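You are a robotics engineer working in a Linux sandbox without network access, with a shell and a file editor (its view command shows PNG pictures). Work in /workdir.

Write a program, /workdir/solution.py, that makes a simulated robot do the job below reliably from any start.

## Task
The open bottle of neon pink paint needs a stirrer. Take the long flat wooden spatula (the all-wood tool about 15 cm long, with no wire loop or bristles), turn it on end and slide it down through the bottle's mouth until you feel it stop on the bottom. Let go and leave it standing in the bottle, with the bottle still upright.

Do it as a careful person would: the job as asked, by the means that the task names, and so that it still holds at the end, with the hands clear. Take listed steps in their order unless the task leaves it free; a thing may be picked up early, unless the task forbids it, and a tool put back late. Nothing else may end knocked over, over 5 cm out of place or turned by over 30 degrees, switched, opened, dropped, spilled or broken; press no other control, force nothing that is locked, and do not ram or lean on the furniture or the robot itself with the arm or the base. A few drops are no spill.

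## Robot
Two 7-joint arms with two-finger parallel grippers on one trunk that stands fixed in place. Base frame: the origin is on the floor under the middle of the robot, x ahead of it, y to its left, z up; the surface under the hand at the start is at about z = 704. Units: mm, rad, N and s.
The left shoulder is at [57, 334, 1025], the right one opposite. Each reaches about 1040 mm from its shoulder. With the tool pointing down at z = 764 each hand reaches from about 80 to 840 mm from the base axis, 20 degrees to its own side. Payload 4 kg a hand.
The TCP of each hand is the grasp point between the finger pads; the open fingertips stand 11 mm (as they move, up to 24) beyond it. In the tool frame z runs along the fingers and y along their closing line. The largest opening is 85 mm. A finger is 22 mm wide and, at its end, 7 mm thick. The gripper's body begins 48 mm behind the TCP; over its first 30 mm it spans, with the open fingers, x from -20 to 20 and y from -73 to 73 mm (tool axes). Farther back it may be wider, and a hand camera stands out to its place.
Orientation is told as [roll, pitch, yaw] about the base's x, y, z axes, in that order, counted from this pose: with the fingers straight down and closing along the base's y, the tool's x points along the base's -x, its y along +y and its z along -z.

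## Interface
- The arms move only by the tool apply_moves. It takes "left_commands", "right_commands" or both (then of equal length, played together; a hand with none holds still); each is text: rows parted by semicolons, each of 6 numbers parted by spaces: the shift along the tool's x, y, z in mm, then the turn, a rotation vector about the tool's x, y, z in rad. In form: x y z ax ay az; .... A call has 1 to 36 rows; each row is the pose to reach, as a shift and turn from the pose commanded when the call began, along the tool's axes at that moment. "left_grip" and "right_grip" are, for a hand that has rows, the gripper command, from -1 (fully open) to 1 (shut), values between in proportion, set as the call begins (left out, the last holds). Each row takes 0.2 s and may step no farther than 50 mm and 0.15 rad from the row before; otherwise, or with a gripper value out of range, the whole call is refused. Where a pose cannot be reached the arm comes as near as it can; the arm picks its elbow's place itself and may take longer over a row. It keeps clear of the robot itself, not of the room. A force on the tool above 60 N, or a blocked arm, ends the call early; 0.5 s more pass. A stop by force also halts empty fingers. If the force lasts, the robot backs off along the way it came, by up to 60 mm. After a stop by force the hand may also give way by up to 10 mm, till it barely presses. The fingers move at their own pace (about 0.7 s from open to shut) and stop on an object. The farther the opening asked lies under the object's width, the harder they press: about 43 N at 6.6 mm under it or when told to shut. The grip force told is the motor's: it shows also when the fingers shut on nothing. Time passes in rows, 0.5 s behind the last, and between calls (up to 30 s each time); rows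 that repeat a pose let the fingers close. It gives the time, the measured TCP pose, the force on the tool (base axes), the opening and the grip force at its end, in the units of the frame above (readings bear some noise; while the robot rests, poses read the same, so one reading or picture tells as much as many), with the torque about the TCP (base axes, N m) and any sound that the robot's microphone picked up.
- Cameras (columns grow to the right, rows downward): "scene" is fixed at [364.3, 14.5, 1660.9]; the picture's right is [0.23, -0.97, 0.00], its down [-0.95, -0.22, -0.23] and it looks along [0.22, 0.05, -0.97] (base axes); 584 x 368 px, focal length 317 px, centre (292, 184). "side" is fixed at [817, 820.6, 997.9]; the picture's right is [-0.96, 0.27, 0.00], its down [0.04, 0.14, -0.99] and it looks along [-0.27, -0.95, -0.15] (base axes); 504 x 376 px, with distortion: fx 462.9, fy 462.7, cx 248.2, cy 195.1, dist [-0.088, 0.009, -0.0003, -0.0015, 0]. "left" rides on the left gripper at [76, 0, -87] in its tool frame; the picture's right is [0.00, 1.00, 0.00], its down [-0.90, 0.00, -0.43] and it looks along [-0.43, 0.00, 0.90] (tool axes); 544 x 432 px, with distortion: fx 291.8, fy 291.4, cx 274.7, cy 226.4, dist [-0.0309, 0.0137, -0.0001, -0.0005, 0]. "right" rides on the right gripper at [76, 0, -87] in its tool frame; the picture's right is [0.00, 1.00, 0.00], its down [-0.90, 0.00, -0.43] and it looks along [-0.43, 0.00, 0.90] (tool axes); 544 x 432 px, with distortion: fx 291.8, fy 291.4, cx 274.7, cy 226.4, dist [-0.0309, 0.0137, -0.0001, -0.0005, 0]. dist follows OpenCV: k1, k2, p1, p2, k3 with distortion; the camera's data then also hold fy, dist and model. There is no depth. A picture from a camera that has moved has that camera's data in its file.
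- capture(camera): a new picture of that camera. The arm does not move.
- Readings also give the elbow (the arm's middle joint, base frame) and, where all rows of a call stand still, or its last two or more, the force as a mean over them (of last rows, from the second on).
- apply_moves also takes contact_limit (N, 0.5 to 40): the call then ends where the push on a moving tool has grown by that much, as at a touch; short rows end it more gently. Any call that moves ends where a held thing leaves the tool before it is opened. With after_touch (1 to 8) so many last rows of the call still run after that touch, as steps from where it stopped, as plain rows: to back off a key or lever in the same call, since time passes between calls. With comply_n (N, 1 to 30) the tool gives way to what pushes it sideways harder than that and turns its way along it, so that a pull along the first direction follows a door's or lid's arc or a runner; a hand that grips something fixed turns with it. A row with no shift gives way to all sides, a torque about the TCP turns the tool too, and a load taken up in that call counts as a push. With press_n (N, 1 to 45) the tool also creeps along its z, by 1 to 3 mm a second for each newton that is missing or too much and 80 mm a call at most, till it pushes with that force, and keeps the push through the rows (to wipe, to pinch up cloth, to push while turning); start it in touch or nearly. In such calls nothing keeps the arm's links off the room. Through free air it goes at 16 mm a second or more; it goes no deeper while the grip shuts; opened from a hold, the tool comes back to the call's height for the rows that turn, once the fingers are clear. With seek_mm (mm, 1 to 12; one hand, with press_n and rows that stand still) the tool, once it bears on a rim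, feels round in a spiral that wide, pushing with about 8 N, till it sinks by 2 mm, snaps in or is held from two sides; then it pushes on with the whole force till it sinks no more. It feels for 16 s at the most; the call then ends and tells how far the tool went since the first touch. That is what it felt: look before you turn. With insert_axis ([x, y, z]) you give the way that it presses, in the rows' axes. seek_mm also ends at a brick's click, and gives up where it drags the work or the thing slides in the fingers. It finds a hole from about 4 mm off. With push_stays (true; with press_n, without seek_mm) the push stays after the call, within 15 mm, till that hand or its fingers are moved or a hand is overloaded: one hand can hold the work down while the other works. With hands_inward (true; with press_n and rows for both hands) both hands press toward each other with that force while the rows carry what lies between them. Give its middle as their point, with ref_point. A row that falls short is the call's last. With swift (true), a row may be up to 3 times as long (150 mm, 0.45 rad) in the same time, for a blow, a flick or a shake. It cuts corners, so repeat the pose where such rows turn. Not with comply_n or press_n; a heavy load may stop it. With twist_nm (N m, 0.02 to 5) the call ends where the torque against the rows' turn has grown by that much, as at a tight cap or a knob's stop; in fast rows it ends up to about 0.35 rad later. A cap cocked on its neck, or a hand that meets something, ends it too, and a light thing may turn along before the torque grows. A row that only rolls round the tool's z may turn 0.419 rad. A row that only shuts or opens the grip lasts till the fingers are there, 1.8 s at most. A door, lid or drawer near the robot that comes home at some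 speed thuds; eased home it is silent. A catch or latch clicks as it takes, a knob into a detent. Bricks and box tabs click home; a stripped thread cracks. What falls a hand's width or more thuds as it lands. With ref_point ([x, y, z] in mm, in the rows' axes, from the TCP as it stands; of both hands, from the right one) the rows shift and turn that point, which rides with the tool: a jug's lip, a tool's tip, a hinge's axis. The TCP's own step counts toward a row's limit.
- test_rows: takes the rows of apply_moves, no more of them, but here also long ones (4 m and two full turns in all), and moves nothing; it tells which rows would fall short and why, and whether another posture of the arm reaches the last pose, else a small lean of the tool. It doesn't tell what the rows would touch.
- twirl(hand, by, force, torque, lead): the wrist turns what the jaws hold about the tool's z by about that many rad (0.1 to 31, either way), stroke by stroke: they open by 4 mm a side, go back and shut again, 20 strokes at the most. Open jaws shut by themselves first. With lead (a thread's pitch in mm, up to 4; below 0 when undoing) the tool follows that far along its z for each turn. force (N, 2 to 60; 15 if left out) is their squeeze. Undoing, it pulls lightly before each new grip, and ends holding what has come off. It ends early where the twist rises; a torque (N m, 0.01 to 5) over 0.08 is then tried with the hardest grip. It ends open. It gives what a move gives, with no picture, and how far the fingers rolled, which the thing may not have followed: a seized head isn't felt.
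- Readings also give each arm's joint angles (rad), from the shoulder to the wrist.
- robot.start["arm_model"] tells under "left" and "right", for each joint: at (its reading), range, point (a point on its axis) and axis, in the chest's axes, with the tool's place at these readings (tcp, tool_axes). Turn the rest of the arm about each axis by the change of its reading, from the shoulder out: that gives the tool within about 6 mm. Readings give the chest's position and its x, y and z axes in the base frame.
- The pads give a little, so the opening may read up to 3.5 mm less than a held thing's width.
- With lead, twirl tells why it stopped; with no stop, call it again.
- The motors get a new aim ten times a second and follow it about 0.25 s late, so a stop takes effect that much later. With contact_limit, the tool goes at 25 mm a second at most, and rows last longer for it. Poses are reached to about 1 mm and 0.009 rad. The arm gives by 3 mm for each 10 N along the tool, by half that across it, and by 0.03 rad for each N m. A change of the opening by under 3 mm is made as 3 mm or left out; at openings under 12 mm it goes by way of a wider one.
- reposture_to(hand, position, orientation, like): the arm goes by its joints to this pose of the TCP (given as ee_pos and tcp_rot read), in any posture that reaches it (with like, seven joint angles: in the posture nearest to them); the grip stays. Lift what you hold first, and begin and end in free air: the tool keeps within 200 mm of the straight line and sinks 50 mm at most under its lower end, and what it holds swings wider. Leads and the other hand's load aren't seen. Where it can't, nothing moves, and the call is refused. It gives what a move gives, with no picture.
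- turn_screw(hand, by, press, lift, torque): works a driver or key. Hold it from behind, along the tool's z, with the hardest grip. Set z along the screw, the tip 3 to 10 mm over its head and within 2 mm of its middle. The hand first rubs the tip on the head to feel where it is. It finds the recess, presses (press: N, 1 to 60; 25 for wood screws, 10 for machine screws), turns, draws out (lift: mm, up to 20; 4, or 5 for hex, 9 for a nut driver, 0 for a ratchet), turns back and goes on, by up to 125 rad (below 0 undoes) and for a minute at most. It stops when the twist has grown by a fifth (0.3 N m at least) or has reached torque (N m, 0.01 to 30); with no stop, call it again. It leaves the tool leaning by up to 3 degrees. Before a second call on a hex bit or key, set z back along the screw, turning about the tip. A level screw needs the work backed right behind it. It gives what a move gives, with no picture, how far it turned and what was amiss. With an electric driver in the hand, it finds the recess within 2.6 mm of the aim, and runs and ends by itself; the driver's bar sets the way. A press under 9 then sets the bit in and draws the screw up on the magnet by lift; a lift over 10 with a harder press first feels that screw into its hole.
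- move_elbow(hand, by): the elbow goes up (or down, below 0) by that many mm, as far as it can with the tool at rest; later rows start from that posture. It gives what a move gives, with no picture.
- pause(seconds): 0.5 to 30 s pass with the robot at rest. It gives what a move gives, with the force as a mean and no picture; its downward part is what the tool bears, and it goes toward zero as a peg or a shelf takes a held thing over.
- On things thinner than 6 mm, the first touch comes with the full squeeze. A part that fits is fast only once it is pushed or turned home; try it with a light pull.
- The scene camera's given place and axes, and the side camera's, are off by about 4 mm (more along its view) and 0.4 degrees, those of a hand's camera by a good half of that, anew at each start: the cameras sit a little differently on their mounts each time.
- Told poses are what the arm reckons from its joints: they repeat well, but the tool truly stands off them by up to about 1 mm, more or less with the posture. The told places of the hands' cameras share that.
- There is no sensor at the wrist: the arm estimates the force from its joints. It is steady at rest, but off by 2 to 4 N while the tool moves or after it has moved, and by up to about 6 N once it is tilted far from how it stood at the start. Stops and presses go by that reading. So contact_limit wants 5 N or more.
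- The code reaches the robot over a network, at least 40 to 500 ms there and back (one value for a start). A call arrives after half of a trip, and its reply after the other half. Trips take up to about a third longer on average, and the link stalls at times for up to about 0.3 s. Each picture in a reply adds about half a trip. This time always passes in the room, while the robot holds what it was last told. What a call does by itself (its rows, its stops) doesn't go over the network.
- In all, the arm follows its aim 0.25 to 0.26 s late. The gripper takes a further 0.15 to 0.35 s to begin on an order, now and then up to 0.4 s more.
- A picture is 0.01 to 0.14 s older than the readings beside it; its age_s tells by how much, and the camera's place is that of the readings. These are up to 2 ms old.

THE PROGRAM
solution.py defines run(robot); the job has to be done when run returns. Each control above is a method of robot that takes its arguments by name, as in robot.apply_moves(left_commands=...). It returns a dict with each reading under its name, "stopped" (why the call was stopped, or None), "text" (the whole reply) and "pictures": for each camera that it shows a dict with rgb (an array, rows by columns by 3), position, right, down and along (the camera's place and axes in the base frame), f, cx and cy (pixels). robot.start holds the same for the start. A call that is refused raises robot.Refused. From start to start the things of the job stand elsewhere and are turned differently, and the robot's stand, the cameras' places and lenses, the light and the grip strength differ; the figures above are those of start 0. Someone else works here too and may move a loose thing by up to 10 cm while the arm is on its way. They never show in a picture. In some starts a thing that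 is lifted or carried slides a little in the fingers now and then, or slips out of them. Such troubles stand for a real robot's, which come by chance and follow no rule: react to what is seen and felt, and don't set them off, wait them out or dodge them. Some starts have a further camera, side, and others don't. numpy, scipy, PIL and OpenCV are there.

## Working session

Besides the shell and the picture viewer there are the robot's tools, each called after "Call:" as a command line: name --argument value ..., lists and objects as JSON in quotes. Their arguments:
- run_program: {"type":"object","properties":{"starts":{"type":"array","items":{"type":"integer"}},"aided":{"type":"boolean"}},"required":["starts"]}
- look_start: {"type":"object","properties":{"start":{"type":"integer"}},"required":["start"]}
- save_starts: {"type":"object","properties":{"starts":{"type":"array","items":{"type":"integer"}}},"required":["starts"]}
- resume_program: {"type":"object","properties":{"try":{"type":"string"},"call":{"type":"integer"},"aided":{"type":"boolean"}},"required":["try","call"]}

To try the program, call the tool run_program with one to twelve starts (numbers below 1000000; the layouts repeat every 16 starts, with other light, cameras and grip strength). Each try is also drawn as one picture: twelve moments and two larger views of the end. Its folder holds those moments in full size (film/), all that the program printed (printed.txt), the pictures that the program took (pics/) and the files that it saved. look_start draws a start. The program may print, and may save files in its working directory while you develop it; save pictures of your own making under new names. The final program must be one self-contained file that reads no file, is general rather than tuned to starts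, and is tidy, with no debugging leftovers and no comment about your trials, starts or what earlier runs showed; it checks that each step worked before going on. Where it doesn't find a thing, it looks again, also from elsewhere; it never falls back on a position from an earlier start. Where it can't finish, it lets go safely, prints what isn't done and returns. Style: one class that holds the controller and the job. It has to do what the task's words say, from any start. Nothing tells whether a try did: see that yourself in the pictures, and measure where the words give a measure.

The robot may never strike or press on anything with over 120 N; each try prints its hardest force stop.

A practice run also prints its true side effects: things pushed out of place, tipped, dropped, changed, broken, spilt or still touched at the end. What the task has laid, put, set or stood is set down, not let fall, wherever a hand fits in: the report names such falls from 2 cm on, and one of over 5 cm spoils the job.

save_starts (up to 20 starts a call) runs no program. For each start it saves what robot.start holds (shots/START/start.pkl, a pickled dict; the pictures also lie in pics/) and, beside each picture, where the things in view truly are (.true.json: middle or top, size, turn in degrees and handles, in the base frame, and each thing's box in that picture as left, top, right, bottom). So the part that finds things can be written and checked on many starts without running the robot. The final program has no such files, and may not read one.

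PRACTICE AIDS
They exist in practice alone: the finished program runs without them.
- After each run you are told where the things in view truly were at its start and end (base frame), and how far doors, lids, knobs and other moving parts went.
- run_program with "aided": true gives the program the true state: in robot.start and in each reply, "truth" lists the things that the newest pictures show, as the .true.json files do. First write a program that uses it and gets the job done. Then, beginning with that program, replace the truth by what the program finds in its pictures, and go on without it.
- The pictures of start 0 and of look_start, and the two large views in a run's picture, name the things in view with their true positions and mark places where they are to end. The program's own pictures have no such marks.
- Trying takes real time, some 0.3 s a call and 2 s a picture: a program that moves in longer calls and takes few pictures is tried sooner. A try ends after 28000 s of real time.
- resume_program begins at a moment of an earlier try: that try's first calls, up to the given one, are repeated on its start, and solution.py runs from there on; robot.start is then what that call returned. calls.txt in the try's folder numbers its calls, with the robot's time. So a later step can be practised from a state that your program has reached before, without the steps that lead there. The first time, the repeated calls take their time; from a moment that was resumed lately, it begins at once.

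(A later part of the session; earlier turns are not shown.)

Call:
run_program --starts '[48,50,51,53,55,56,59,60,61,62]' --aided true

```text
start 48: the program ran to its end; ended at 50 s after 24 calls; force stops 0; side effects: none; picture: runs/022_start48/film.png
truly, at the start (base frame, mm): wooden modelling spatula middle [854.0, 115.0, 783.0], turned -129.0 degrees; pink paint top [465.0, 72.0, 708.0], turned -159.0 degrees; neon pink paint cap middle [450.0, -230.0, 715.0], turned -90.0 degrees; white tissue ball middle [695.0, -242.0, 770.0], turned -90.0 degrees; blue paint tube middle [690.0, -306.0, 813.0], turned -98.0 degrees; lime pencil middle [765.0, -160.0, 803.0], turned 0.0 degrees; black pastel box middle [748.0, -213.0, 770.0], turned -78.0 degrees; blue tube's cap middle [690.0, -306.0, 752.0], turned -98.0 degrees; neon pink paint bottle middle [465.0, 72.0, 766.0], turned -159.0 degrees; neon yellow paint cap middle [722.0, -367.0, 854.0], turned -90.0 degrees; glue cap middle [798.0, -218.0, 825.0], turned -90.0 degrees; dark purple paint cap middle [785.0, -280.0, 845.0], turned -90.0 degrees; neon yellow paint bottle middle [722.0, -367.0, 800.0], turned -90.0 degrees; small glue bottle middle [798.0, -218.0, 782.0], turned -90.0 degrees; dark purple paint bottle middle [785.0, -280.0, 794.0], turned -90.0 degrees; crimson paint cap middle [690.0, -443.0, 894.0], turned -90.0 degrees
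truly, at the end (base frame, mm): wooden modelling spatula middle [641.0, 1.0, 707.0], turned -83.0 degrees; pink paint top [465.0, 72.0, 708.0], turned -159.0 degrees; crimson paint cap middle [690.0, -443.0, 894.0], turned -90.0 degrees; neon pink paint cap middle [450.0, -230.0, 715.0], turned -90.0 degrees; crimson paint bottle middle [690.0, -443.0, 821.0], turned -90.0 degrees; neon yellow paint cap middle [722.0, -367.0, 854.0], turned -90.0 degrees; fixative spray button middle [762.0, -444.0, 902.0], slid to -0.0 (shut 0.0, open 3.0); blue paint tube middle [690.0, -306.0, 813.0], turned -98.0 degrees; brown jar lid middle [634.0, -643.0, 772.0], turned -90.0 degrees; neon yellow paint bottle middle [722.0, -367.0, 800.0], turned -90.0 degrees; blue tube's cap middle [690.0, -306.0, 752.0], turned -98.0 degrees; brown slip jar middle [634.0, -643.0, 740.0], turned -90.0 degrees; fixative spray middle [762.0, -444.0, 814.0], turned -98.0 degrees
truly, parts that move: fixative spray button slides from 0 (shut) to 3 (open) mm: -0 at the start, -0 to -0 on the way, -0 at the end; turntable plate turns from 0 (shut) to 360 (open) degrees: -0 at the start, -0 to 0.3 on the way, 0.2 at the end; mist bottle button slides from 0 (shut) to 6 (open) mm: -0 at the start, -0 to -0 on the way, -0 at the end

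start 50: the program ran to its end; ended at 53 s after 27 calls; force stops 0; side effects: none; picture: runs/022_start50/film.png
truly, at the start (base frame, mm): wooden modelling spatula middle [757.0, 109.0, 783.0], turned 171.0 degrees; pink paint top [482.0, -114.0, 708.0], turned 99.0 degrees; neon pink paint bottle middle [482.0, -114.0, 766.0], turned 99.0 degrees; dry clay scrap middle [710.0, 323.0, 773.0], turned -155.0 degrees; dry clay scrap middle [710.0, 341.0, 777.0], turned 135.0 degrees; dry clay scrap middle [725.0, 305.0, 772.0], turned -115.0 degrees; dry clay scrap middle [739.0, 302.0, 778.0], turned -14.0 degrees; dry clay scrap middle [718.0, 315.0, 762.0], turned -148.0 degrees; dry clay scrap middle [716.0, 349.0, 769.0], turned 132.0 degrees; dry clay scrap middle [713.0, 336.0, 762.0], turned 163.0 degrees; flat wooden stick middle [751.0, 329.0, 788.0], turned 22.0 degrees; dry clay scrap middle [733.0, 351.0, 777.0], turned 108.0 degrees; dry clay scrap middle [736.0, 333.0, 774.0], turned -61.0 degrees; dry clay scrap middle [752.0, 303.0, 771.0], turned -58.0 degrees; dry clay scrap middle [727.0, 353.0, 762.0], turned 109.0 degrees; lime pencil middle [715.0, -210.0, 803.0], turned 0.0 degrees
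truly, at the end (base frame, mm): wooden modelling spatula middle [462.0, -37.0, 707.0], turned 173.0 degrees; pink paint top [482.0, -114.0, 708.0], turned 99.0 degrees; crimson paint cap middle [640.0, -493.0, 894.0], turned -90.0 degrees; neon yellow paint cap middle [672.0, -417.0, 854.0], turned -90.0 degrees; crimson paint bottle middle [640.0, -493.0, 821.0], turned -90.0 degrees; neon pink paint cap middle [400.0, -280.0, 715.0], turned -90.0 degrees; blue paint tube middle [640.0, -356.0, 813.0], turned -98.0 degrees; neon yellow paint bottle middle [672.0, -417.0, 800.0], turned -90.0 degrees; blue tube's cap middle [640.0, -356.0, 752.0], turned -98.0 degrees; white tissue ball middle [645.0, -292.0, 770.0], turned -90.0 degrees; fixative spray middle [712.0, -494.0, 814.0], turned -98.0 degrees; dark purple paint cap middle [735.0, -330.0, 845.0], turned -90.0 degrees; brown jar lid middle [584.0, -693.0, 772.0], turned -90.0 degrees; dry clay scrap middle [710.0, 341.0, 777.0], turned 135.0 degrees; neon pink paint bottle middle [482.0, -114.0, 766.0], turned 99.0 degrees; purple paint caddy middle [714.0, -361.0, 768.0], turned -90.0 degrees
truly, parts that move: turntable plate turns from 0 (shut) to 360 (open) degrees: -0 at the start, -0.2 to -0 on the way, -0.1 at the end

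start 51: the program ran to its end; ended at 65 s after 27 calls; force stops 0; side effects: none; picture: runs/022_start51/film.png
truly, at the start (base frame, mm): wooden modelling spatula middle [819.0, 263.0, 783.0], turned 42.0 degrees; pink paint top [478.0, 46.0, 708.0], turned 9.0 degrees; white tissue ball middle [645.0, -192.0, 770.0], turned -90.0 degrees; lime pencil middle [715.0, -110.0, 803.0], turned 0.0 degrees; blue paint tube middle [640.0, -256.0, 813.0], turned -98.0 degrees; neon pink paint bottle middle [478.0, 46.0, 766.0], turned 9.0 degrees; black pastel box middle [698.0, -163.0, 770.0], turned -78.0 degrees; glue cap middle [748.0, -168.0, 825.0], turned -90.0 degrees; dark purple paint cap middle [735.0, -230.0, 845.0], turned -90.0 degrees; neon pink paint cap middle [400.0, -180.0, 715.0], turned -90.0 degrees; blue tube's cap middle [640.0, -256.0, 752.0], turned -98.0 degrees; neon yellow paint cap middle [672.0, -317.0, 854.0], turned -90.0 degrees; small glue bottle middle [748.0, -168.0, 782.0], turned -90.0 degrees; dark purple paint bottle middle [735.0, -230.0, 794.0], turned -90.0 degrees; neon yellow paint bottle middle [672.0, -317.0, 800.0], turned -90.0 degrees; round yellow sponge middle [740.0, -28.0, 728.0]
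truly, at the end (base frame, mm): wooden modelling spatula middle [547.0, 357.0, 707.0], turned -84.0 degrees; pink paint top [478.0, 46.0, 708.0], turned 9.0 degrees; crimson paint cap middle [640.0, -393.0, 894.0], turned -90.0 degrees; crimson paint bottle middle [640.0, -393.0, 821.0], turned -90.0 degrees; neon yellow paint cap middle [672.0, -317.0, 854.0], turned -90.0 degrees; fixative spray button middle [712.0, -394.0, 902.0], slid to -0.0 (shut 0.0, open 3.0); brown jar lid middle [584.0, -593.0, 772.0], turned -90.0 degrees; blue paint tube middle [640.0, -256.0, 813.0], turned -98.0 degrees; brown slip jar middle [584.0, -593.0, 740.0], turned -90.0 degrees; neon yellow paint bottle middle [672.0, -317.0, 800.0], turned -90.0 degrees; fixative spray middle [712.0, -394.0, 814.0], turned -98.0 degrees; neon pink paint cap middle [400.0, -180.0, 715.0], turned -90.0 degrees; dry clay scrap middle [710.0, 441.0, 777.0], turned 135.0 degrees; dry clay scrap middle [710.0, 424.0, 773.0], turned -155.0 degrees; blue tube's cap middle [640.0, -256.0, 752.0], turned -98.0 degrees; dry clay scrap middle [716.0, 449.0, 769.0], turned 132.0 degrees
truly, parts that move: fixative spray button slides from 0 (shut) to 3 (open) mm: -0 at the start, -0 to -0 on the way, -0 at the end; turntable plate turns from 0 (shut) to 360 (open) degrees: -0 at the start, -0.6 to -0 on the way, -0.6 at the end

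start 53: the program ran to its end; ended at 45 s after 23 calls; force stops 0; side effects: none; picture: runs/022_start53/film.png
truly, at the start (base frame, mm): wooden modelling spatula middle [715.0, 154.0, 783.0], turned -69.0 degrees; pink paint top [604.0, -92.0, 708.0], turned -115.0 degrees; blue paint tube middle [640.0, -306.0, 813.0], turned -98.0 degrees; neon yellow paint cap middle [672.0, -367.0, 854.0], turned -90.0 degrees; dark purple paint cap middle [735.0, -280.0, 845.0], turned -90.0 degrees; crimson paint cap middle [640.0, -443.0, 894.0], turned -90.0 degrees; white tissue ball middle [645.0, -242.0, 770.0], turned -90.0 degrees; neon yellow paint bottle middle [672.0, -367.0, 800.0], turned -90.0 degrees; glue cap middle [748.0, -218.0, 825.0], turned -90.0 degrees; blue tube's cap middle [640.0, -306.0, 752.0], turned -98.0 degrees; black pastel box middle [698.0, -213.0, 770.0], turned -78.0 degrees; dark purple paint bottle middle [735.0, -280.0, 794.0], turned -90.0 degrees; crimson paint bottle middle [640.0, -443.0, 821.0], turned -90.0 degrees; frosted can cap middle [794.0, -346.0, 901.0], turned -90.0 degrees; lime pencil middle [715.0, -160.0, 803.0], turned 0.0 degrees; varnish spray button middle [794.0, -346.0, 903.0], slid to -0.0 (shut 0.0, open 3.0)
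truly, at the end (base frame, mm): wooden modelling spatula middle [595.0, 124.0, 707.0], turned -83.0 degrees; pink paint top [604.0, -92.0, 708.0], turned -115.0 degrees; crimson paint cap middle [640.0, -443.0, 894.0], turned -90.0 degrees; crimson paint bottle middle [640.0, -443.0, 821.0], turned -90.0 degrees; neon yellow paint cap middle [672.0, -367.0, 854.0], turned -90.0 degrees; blue paint tube middle [640.0, -306.0, 813.0], turned -98.0 degrees; neon pink paint cap middle [400.0, -230.0, 715.0], turned -90.0 degrees; neon yellow paint bottle middle [672.0, -367.0, 800.0], turned -90.0 degrees; fixative spray middle [712.0, -444.0, 814.0], turned -98.0 degrees; blue tube's cap middle [640.0, -306.0, 752.0], turned -98.0 degrees; brown slip jar middle [584.0, -643.0, 740.0], turned -90.0 degrees; dry clay scrap middle [710.0, 391.0, 777.0], turned 135.0 degrees; white tissue ball middle [645.0, -242.0, 770.0], turned -90.0 degrees; dry clay scrap middle [710.0, 373.0, 773.0], turned -155.0 degrees; dry clay scrap middle [716.0, 399.0, 769.0], turned 132.0 degrees; dark purple paint cap middle [735.0, -280.0, 845.0], turned -90.0 degrees
truly, parts that move: varnish spray button slides from 0 (shut) to 3 (open) mm: -0 at the start, -0 to -0 on the way, -0 at the end; turntable plate turns from 0 (shut) to 360 (open) degrees: -0 at the start, -0 to 0.6 on the way, 0.6 at the end

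start 55: the program ran to its end; ended at 47 s after 27 calls; force stops 0; side effects: none; picture: runs/022_start55/film.png
truly, at the start (base frame, mm): wooden modelling spatula middle [777.0, 207.0, 783.0], turned 2.0 degrees; pink paint top [536.0, 23.0, 708.0], turned -43.0 degrees; neon pink paint bottle middle [536.0, 23.0, 766.0], turned -43.0 degrees; neon pink paint cap middle [450.0, -230.0, 715.0], turned -90.0 degrees; white tissue ball middle [695.0, -242.0, 770.0], turned -90.0 degrees; blue paint tube middle [690.0, -306.0, 813.0], turned -98.0 degrees; lime pencil middle [765.0, -160.0, 803.0], turned 0.0 degrees; black pastel box middle [748.0, -213.0, 770.0], turned -78.0 degrees; glue cap middle [798.0, -218.0, 825.0], turned -90.0 degrees; dark purple paint cap middle [785.0, -280.0, 845.0], turned -90.0 degrees; neon yellow paint cap middle [722.0, -367.0, 854.0], turned -90.0 degrees; blue tube's cap middle [690.0, -306.0, 752.0], turned -98.0 degrees; dry clay scrap middle [760.0, 391.0, 777.0], turned 135.0 degrees; small glue bottle middle [798.0, -218.0, 782.0], turned -90.0 degrees; dry clay scrap middle [760.0, 374.0, 773.0], turned -155.0 degrees; dark purple paint bottle middle [785.0, -280.0, 794.0], turned -90.0 degrees
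truly, at the end (base frame, mm): wooden modelling spatula middle [603.0, 257.0, 707.0], turned -66.0 degrees; pink paint top [536.0, 23.0, 708.0], turned -43.0 degrees; crimson paint cap middle [690.0, -443.0, 894.0], turned -90.0 degrees; neon pink paint cap middle [450.0, -230.0, 715.0], turned -90.0 degrees; crimson paint bottle middle [690.0, -443.0, 821.0], turned -90.0 degrees; neon yellow paint cap middle [722.0, -367.0, 854.0], turned -90.0 degrees; blue paint tube middle [690.0, -306.0, 813.0], turned -98.0 degrees; fixative spray button middle [762.0, -444.0, 902.0], slid to -0.0 (shut 0.0, open 3.0); brown jar lid middle [634.0, -643.0, 772.0], turned -90.0 degrees; neon yellow paint bottle middle [722.0, -367.0, 800.0], turned -90.0 degrees; blue tube's cap middle [690.0, -306.0, 752.0], turned -98.0 degrees; fixative spray middle [762.0, -444.0, 814.0], turned -98.0 degrees; brown slip jar middle [634.0, -643.0, 740.0], turned -90.0 degrees
truly, parts that move: fixative spray button slides from 0 (shut) to 3 (open) mm: -0 at the start, -0 to -0 on the way, -0 at the end; turntable plate turns from 0 (shut) to 360 (open) degrees: -0 at the start, -0.1 to 0.7 on the way, 0.7 at the end

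start 56: the program ran to its end; ended at 50 s after 23 calls; force stops 0; side effects: none; picture: runs/022_start56/film.png
truly, at the start (base frame, mm): wooden modelling spatula middle [744.0, 88.0, 783.0], turned -48.0 degrees; pink paint top [535.0, -138.0, 708.0], turned 159.0 degrees; blue paint tube middle [690.0, -356.0, 813.0], turned -98.0 degrees; white tissue ball middle [695.0, -292.0, 770.0], turned -90.0 degrees; neon pink paint bottle middle [535.0, -138.0, 766.0], turned 159.0 degrees; neon yellow paint cap middle [722.0, -417.0, 854.0], turned -90.0 degrees; dark purple paint cap middle [785.0, -330.0, 845.0], turned -90.0 degrees; lime pencil middle [765.0, -210.0, 803.0], turned 0.0 degrees; black pastel box middle [748.0, -263.0, 770.0], turned -78.0 degrees; blue tube's cap middle [690.0, -356.0, 752.0], turned -98.0 degrees; glue cap middle [798.0, -268.0, 825.0], turned -90.0 degrees; neon pink paint cap middle [450.0, -280.0, 715.0], turned -90.0 degrees; neon yellow paint bottle middle [722.0, -417.0, 800.0], turned -90.0 degrees; crimson paint cap middle [690.0, -493.0, 894.0], turned -90.0 degrees; dark purple paint bottle middle [785.0, -330.0, 794.0], turned -90.0 degrees; small glue bottle middle [798.0, -268.0, 782.0], turned -90.0 degrees
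truly, at the end (base frame, mm): wooden modelling spatula middle [625.0, 92.0, 707.0], turned -91.0 degrees; pink paint top [535.0, -138.0, 708.0], turned 159.0 degrees; crimson paint cap middle [690.0, -493.0, 894.0], turned -90.0 degrees; neon pink paint cap middle [450.0, -280.0, 715.0], turned -90.0 degrees; crimson paint bottle middle [690.0, -493.0, 821.0], turned -90.0 degrees; neon yellow paint cap middle [722.0, -417.0, 854.0], turned -90.0 degrees; blue paint tube middle [690.0, -356.0, 813.0], turned -98.0 degrees; fixative spray button middle [762.0, -494.0, 902.0], slid to -0.0 (shut 0.0, open 3.0); neon yellow paint bottle middle [722.0, -417.0, 800.0], turned -90.0 degrees; blue tube's cap middle [690.0, -356.0, 752.0], turned -98.0 degrees; neon pink paint bottle middle [535.0, -138.0, 766.0], turned 159.0 degrees; white tissue ball middle [695.0, -292.0, 770.0], turned -90.0 degrees; brown jar lid middle [634.0, -693.0, 772.0], turned -90.0 degrees; fixative spray middle [762.0, -494.0, 814.0], turned -98.0 degrees
truly, parts that move: fixative spray button slides from 0 (shut) to 3 (open) mm: -0 at the start, -0 to -0 on the way, -0 at the end; turntable plate turns from 0 (shut) to 360 (open) degrees: -0 at the start, -0 to 0.3 on the way, 0.2 at the end

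start 59: the program ran to its end; ended at 44 s after 23 calls; force stops 0; side effects: none; picture: runs/022_start59/film.png
truly, at the start (base frame, mm): wooden modelling spatula middle [798.0, 215.0, 783.0], turned -54.0 degrees; pink paint top [375.0, -73.0, 708.0], turned -66.0 degrees; blue paint tube middle [640.0, -306.0, 813.0], turned -98.0 degrees; white tissue ball middle [645.0, -242.0, 770.0], turned -90.0 degrees; neon yellow paint cap middle [672.0, -367.0, 854.0], turned -90.0 degrees; dark purple paint cap middle [735.0, -280.0, 845.0], turned -90.0 degrees; lime pencil middle [715.0, -160.0, 803.0], turned 0.0 degrees; glue cap middle [748.0, -218.0, 825.0], turned -90.0 degrees; black pastel box middle [698.0, -213.0, 770.0], turned -78.0 degrees; blue tube's cap middle [640.0, -306.0, 752.0], turned -98.0 degrees; neon yellow paint bottle middle [672.0, -367.0, 800.0], turned -90.0 degrees; dark purple paint bottle middle [735.0, -280.0, 794.0], turned -90.0 degrees; crimson paint cap middle [640.0, -443.0, 894.0], turned -90.0 degrees; small glue bottle middle [748.0, -218.0, 782.0], turned -90.0 degrees; dry clay scrap middle [710.0, 374.0, 773.0], turned -155.0 degrees; purple paint caddy middle [714.0, -311.0, 768.0], turned -90.0 degrees
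truly, at the end (base frame, mm): wooden modelling spatula middle [603.0, 133.0, 707.0], turned -85.0 degrees; pink paint top [375.0, -73.0, 708.0], turned -66.0 degrees; crimson paint cap middle [640.0, -443.0, 894.0], turned -90.0 degrees; crimson paint bottle middle [640.0, -443.0, 821.0], turned -90.0 degrees; neon yellow paint cap middle [672.0, -367.0, 854.0], turned -90.0 degrees; fixative spray button middle [712.0, -444.0, 902.0], slid to -0.0 (shut 0.0, open 3.0); blue paint tube middle [640.0, -306.0, 813.0], turned -98.0 degrees; neon pink paint cap middle [400.0, -230.0, 715.0], turned -90.0 degrees; neon yellow paint bottle middle [672.0, -367.0, 800.0], turned -90.0 degrees; brown jar lid middle [584.0, -643.0, 772.0], turned -90.0 degrees; fixative spray middle [712.0, -444.0, 814.0], turned -98.0 degrees; blue tube's cap middle [640.0, -306.0, 752.0], turned -98.0 degrees; brown slip jar middle [584.0, -643.0, 740.0], turned -90.0 degrees; dry clay scrap middle [710.0, 391.0, 777.0], turned 135.0 degrees; dry clay scrap middle [710.0, 374.0, 773.0], turned -155.0 degrees; white tissue ball middle [645.0, -242.0, 770.0], turned -90.0 degrees
truly, parts that move: fixative spray button slides from 0 (shut) to 3 (open) mm: -0 at the start, -0 to -0 on the way, -0 at the end; turntable plate turns from 0 (shut) to 360 (open) degrees: -0 at the start, -0.6 to 0.2 on the way, 0.2 at the end; palette lid turns from 0 (shut) to 178 (open) degrees: -0 at the start, -0 to -0 on the way, -0 at the end

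start 60: the program ran to its end; ended at 43 s after 23 calls; force stops 0; side effects: none; picture: runs/022_start60/film.png
truly, at the start (base frame, mm): wooden modelling spatula middle [810.0, 113.0, 783.0], turned -31.0 degrees; pink paint top [356.0, -15.0, 708.0], turned 104.0 degrees; neon pink paint cap middle [450.0, -230.0, 715.0], turned -90.0 degrees; blue paint tube middle [690.0, -306.0, 813.0], turned -98.0 degrees; dry clay scrap middle [760.0, 374.0, 773.0], turned -155.0 degrees; dry clay scrap middle [760.0, 391.0, 777.0], turned 135.0 degrees; dry clay scrap middle [775.0, 355.0, 772.0], turned -115.0 degrees; dry clay scrap middle [762.0, 386.0, 762.0], turned 163.0 degrees; dry clay scrap middle [768.0, 365.0, 762.0], turned -148.0 degrees; dry clay scrap middle [766.0, 399.0, 769.0], turned 132.0 degrees; white tissue ball middle [695.0, -242.0, 770.0], turned -90.0 degrees; dry clay scrap middle [789.0, 352.0, 778.0], turned -14.0 degrees; neon yellow paint cap middle [722.0, -367.0, 854.0], turned -90.0 degrees; dry clay scrap middle [782.0, 402.0, 777.0], turned 108.0 degrees; dry clay scrap middle [786.0, 383.0, 774.0], turned -61.0 degrees; flat wooden stick middle [801.0, 379.0, 788.0], turned 22.0 degrees
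truly, at the end (base frame, mm): wooden modelling spatula middle [660.0, 91.0, 716.0], turned -17.0 degrees; pink paint top [356.0, -15.0, 708.0], turned 104.0 degrees; crimson paint cap middle [690.0, -443.0, 894.0], turned -90.0 degrees; neon pink paint cap middle [450.0, -230.0, 715.0], turned -90.0 degrees; crimson paint bottle middle [690.0, -443.0, 821.0], turned -90.0 degrees; neon yellow paint cap middle [722.0, -367.0, 854.0], turned -90.0 degrees; fixative spray button middle [762.0, -444.0, 902.0], slid to -0.0 (shut 0.0, open 3.0); blue paint tube middle [690.0, -306.0, 813.0], turned -98.0 degrees; brown jar lid middle [634.0, -643.0, 772.0], turned -90.0 degrees; neon yellow paint bottle middle [722.0, -367.0, 800.0], turned -90.0 degrees; blue tube's cap middle [690.0, -306.0, 752.0], turned -98.0 degrees; fixative spray middle [762.0, -444.0, 814.0], turned -98.0 degrees; brown slip jar middle [634.0, -643.0, 740.0], turned -90.0 degrees
truly, parts that move: fixative spray button slides from 0 (shut) to 3 (open) mm: -0 at the start, -0 to -0 on the way, -0 at the end; turntable plate turns from 0 (shut) to 360 (open) degrees: -0 at the start, -0 to 0.4 on the way, 0.4 at the end

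start 61: the program ran to its end; ended at 53 s after 27 calls; force stops 0; side effects: none; picture: runs/022_start61/film.png
truly, at the start (base frame, mm): wooden modelling spatula middle [818.0, 130.0, 783.0], turned 73.0 degrees; pink paint top [407.0, 32.0, 708.0], turned 66.0 degrees; dry clay scrap middle [810.0, 341.0, 777.0], turned 135.0 degrees; dry clay scrap middle [816.0, 349.0, 769.0], turned 132.0 degrees; dry clay scrap middle [810.0, 323.0, 773.0], turned -155.0 degrees; dry clay scrap middle [813.0, 336.0, 762.0], turned 163.0 degrees; dry clay scrap middle [833.0, 351.0, 777.0], turned 108.0 degrees; dry clay scrap middle [827.0, 353.0, 762.0], turned 109.0 degrees; dry clay scrap middle [839.0, 359.0, 768.0], turned 86.0 degrees; dry clay scrap middle [818.0, 315.0, 762.0], turned -148.0 degrees; dry clay scrap middle [836.0, 333.0, 774.0], turned -61.0 degrees; dry clay scrap middle [850.0, 358.0, 776.0], turned 31.0 degrees; dry clay scrap middle [825.0, 305.0, 772.0], turned -115.0 degrees; flat wooden stick middle [851.0, 329.0, 788.0], turned 22.0 degrees; dry clay scrap middle [850.0, 353.0, 762.0], turned 57.0 degrees; clay scrap tub middle [838.0, 330.0, 766.0], turned -90.0 degrees
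truly, at the end (base frame, mm): wooden modelling spatula middle [690.0, 64.0, 707.0], turned 72.0 degrees; pink paint top [407.0, 32.0, 708.0], turned 66.0 degrees; neon pink paint cap middle [500.0, -280.0, 715.0], turned -90.0 degrees; crimson paint cap middle [740.0, -493.0, 894.0], turned -90.0 degrees; crimson paint bottle middle [740.0, -493.0, 821.0], turned -90.0 degrees; neon yellow paint cap middle [772.0, -417.0, 854.0], turned -90.0 degrees; blue paint tube middle [740.0, -356.0, 813.0], turned -98.0 degrees
truly, parts that move: turntable plate turns from 0 (shut) to 360 (open) degrees: -0 at the start, -0.2 to 0.3 on the way, -0.1 at the end

start 62: the program ran to its end; ended at 61 s after 27 calls; force stops 0; side effects: none; picture: runs/022_start62/film.png
truly, at the start (base frame, mm): wooden modelling spatula middle [805.0, 29.0, 783.0], turned 130.0 degrees; pink paint top [492.0, 64.0, 708.0], turned -148.0 degrees; white tissue ball middle [695.0, -292.0, 770.0], turned -90.0 degrees; blue paint tube middle [690.0, -356.0, 813.0], turned -98.0 degrees; lime pencil middle [765.0, -210.0, 803.0], turned 0.0 degrees; black pastel box middle [748.0, -263.0, 770.0], turned -78.0 degrees; neon pink paint cap middle [450.0, -280.0, 715.0], turned -90.0 degrees; glue cap middle [798.0, -268.0, 825.0], turned -90.0 degrees; dark purple paint cap middle [785.0, -330.0, 845.0], turned -90.0 degrees; blue tube's cap middle [690.0, -356.0, 752.0], turned -98.0 degrees; neon yellow paint cap middle [722.0, -417.0, 854.0], turned -90.0 degrees; small glue bottle middle [798.0, -268.0, 782.0], turned -90.0 degrees; neon pink paint bottle middle [492.0, 64.0, 766.0], turned -148.0 degrees; dark purple paint bottle middle [785.0, -330.0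, 794.0], turned -90.0 degrees; neon yellow paint bottle middle [722.0, -417.0, 800.0], turned -90.0 degrees; round yellow sponge middle [790.0, -128.0, 728.0]
truly, at the end (base frame, mm): wooden modelling spatula middle [602.0, 50.0, 707.0], turned -177.0 degrees; pink paint top [492.0, 64.0, 708.0], turned -148.0 degrees; crimson paint cap middle [690.0, -493.0, 894.0], turned -90.0 degrees; neon pink paint cap middle [450.0, -280.0, 715.0], turned -90.0 degrees; crimson paint bottle middle [690.0, -493.0, 821.0], turned -90.0 degrees; neon yellow paint cap middle [722.0, -417.0, 854.0], turned -90.0 degrees; blue paint tube middle [690.0, -356.0, 813.0], turned -98.0 degrees; neon yellow paint bottle middle [722.0, -417.0, 800.0], turned -90.0 degrees; blue tube's cap middle [690.0, -356.0, 752.0], turned -98.0 degrees; white tissue ball middle [695.0, -292.0, 770.0], turned -90.0 degrees; brown jar lid middle [634.0, -693.0, 772.0], turned -90.0 degrees; fixative spray middle [762.0, -494.0, 814.0], turned -98.0 degrees
truly, parts that move: turntable plate turns from 0 (shut) to 360 (open) degrees: -0 at the start, -0 to 0.7 on the way, 0.7 at the end
```

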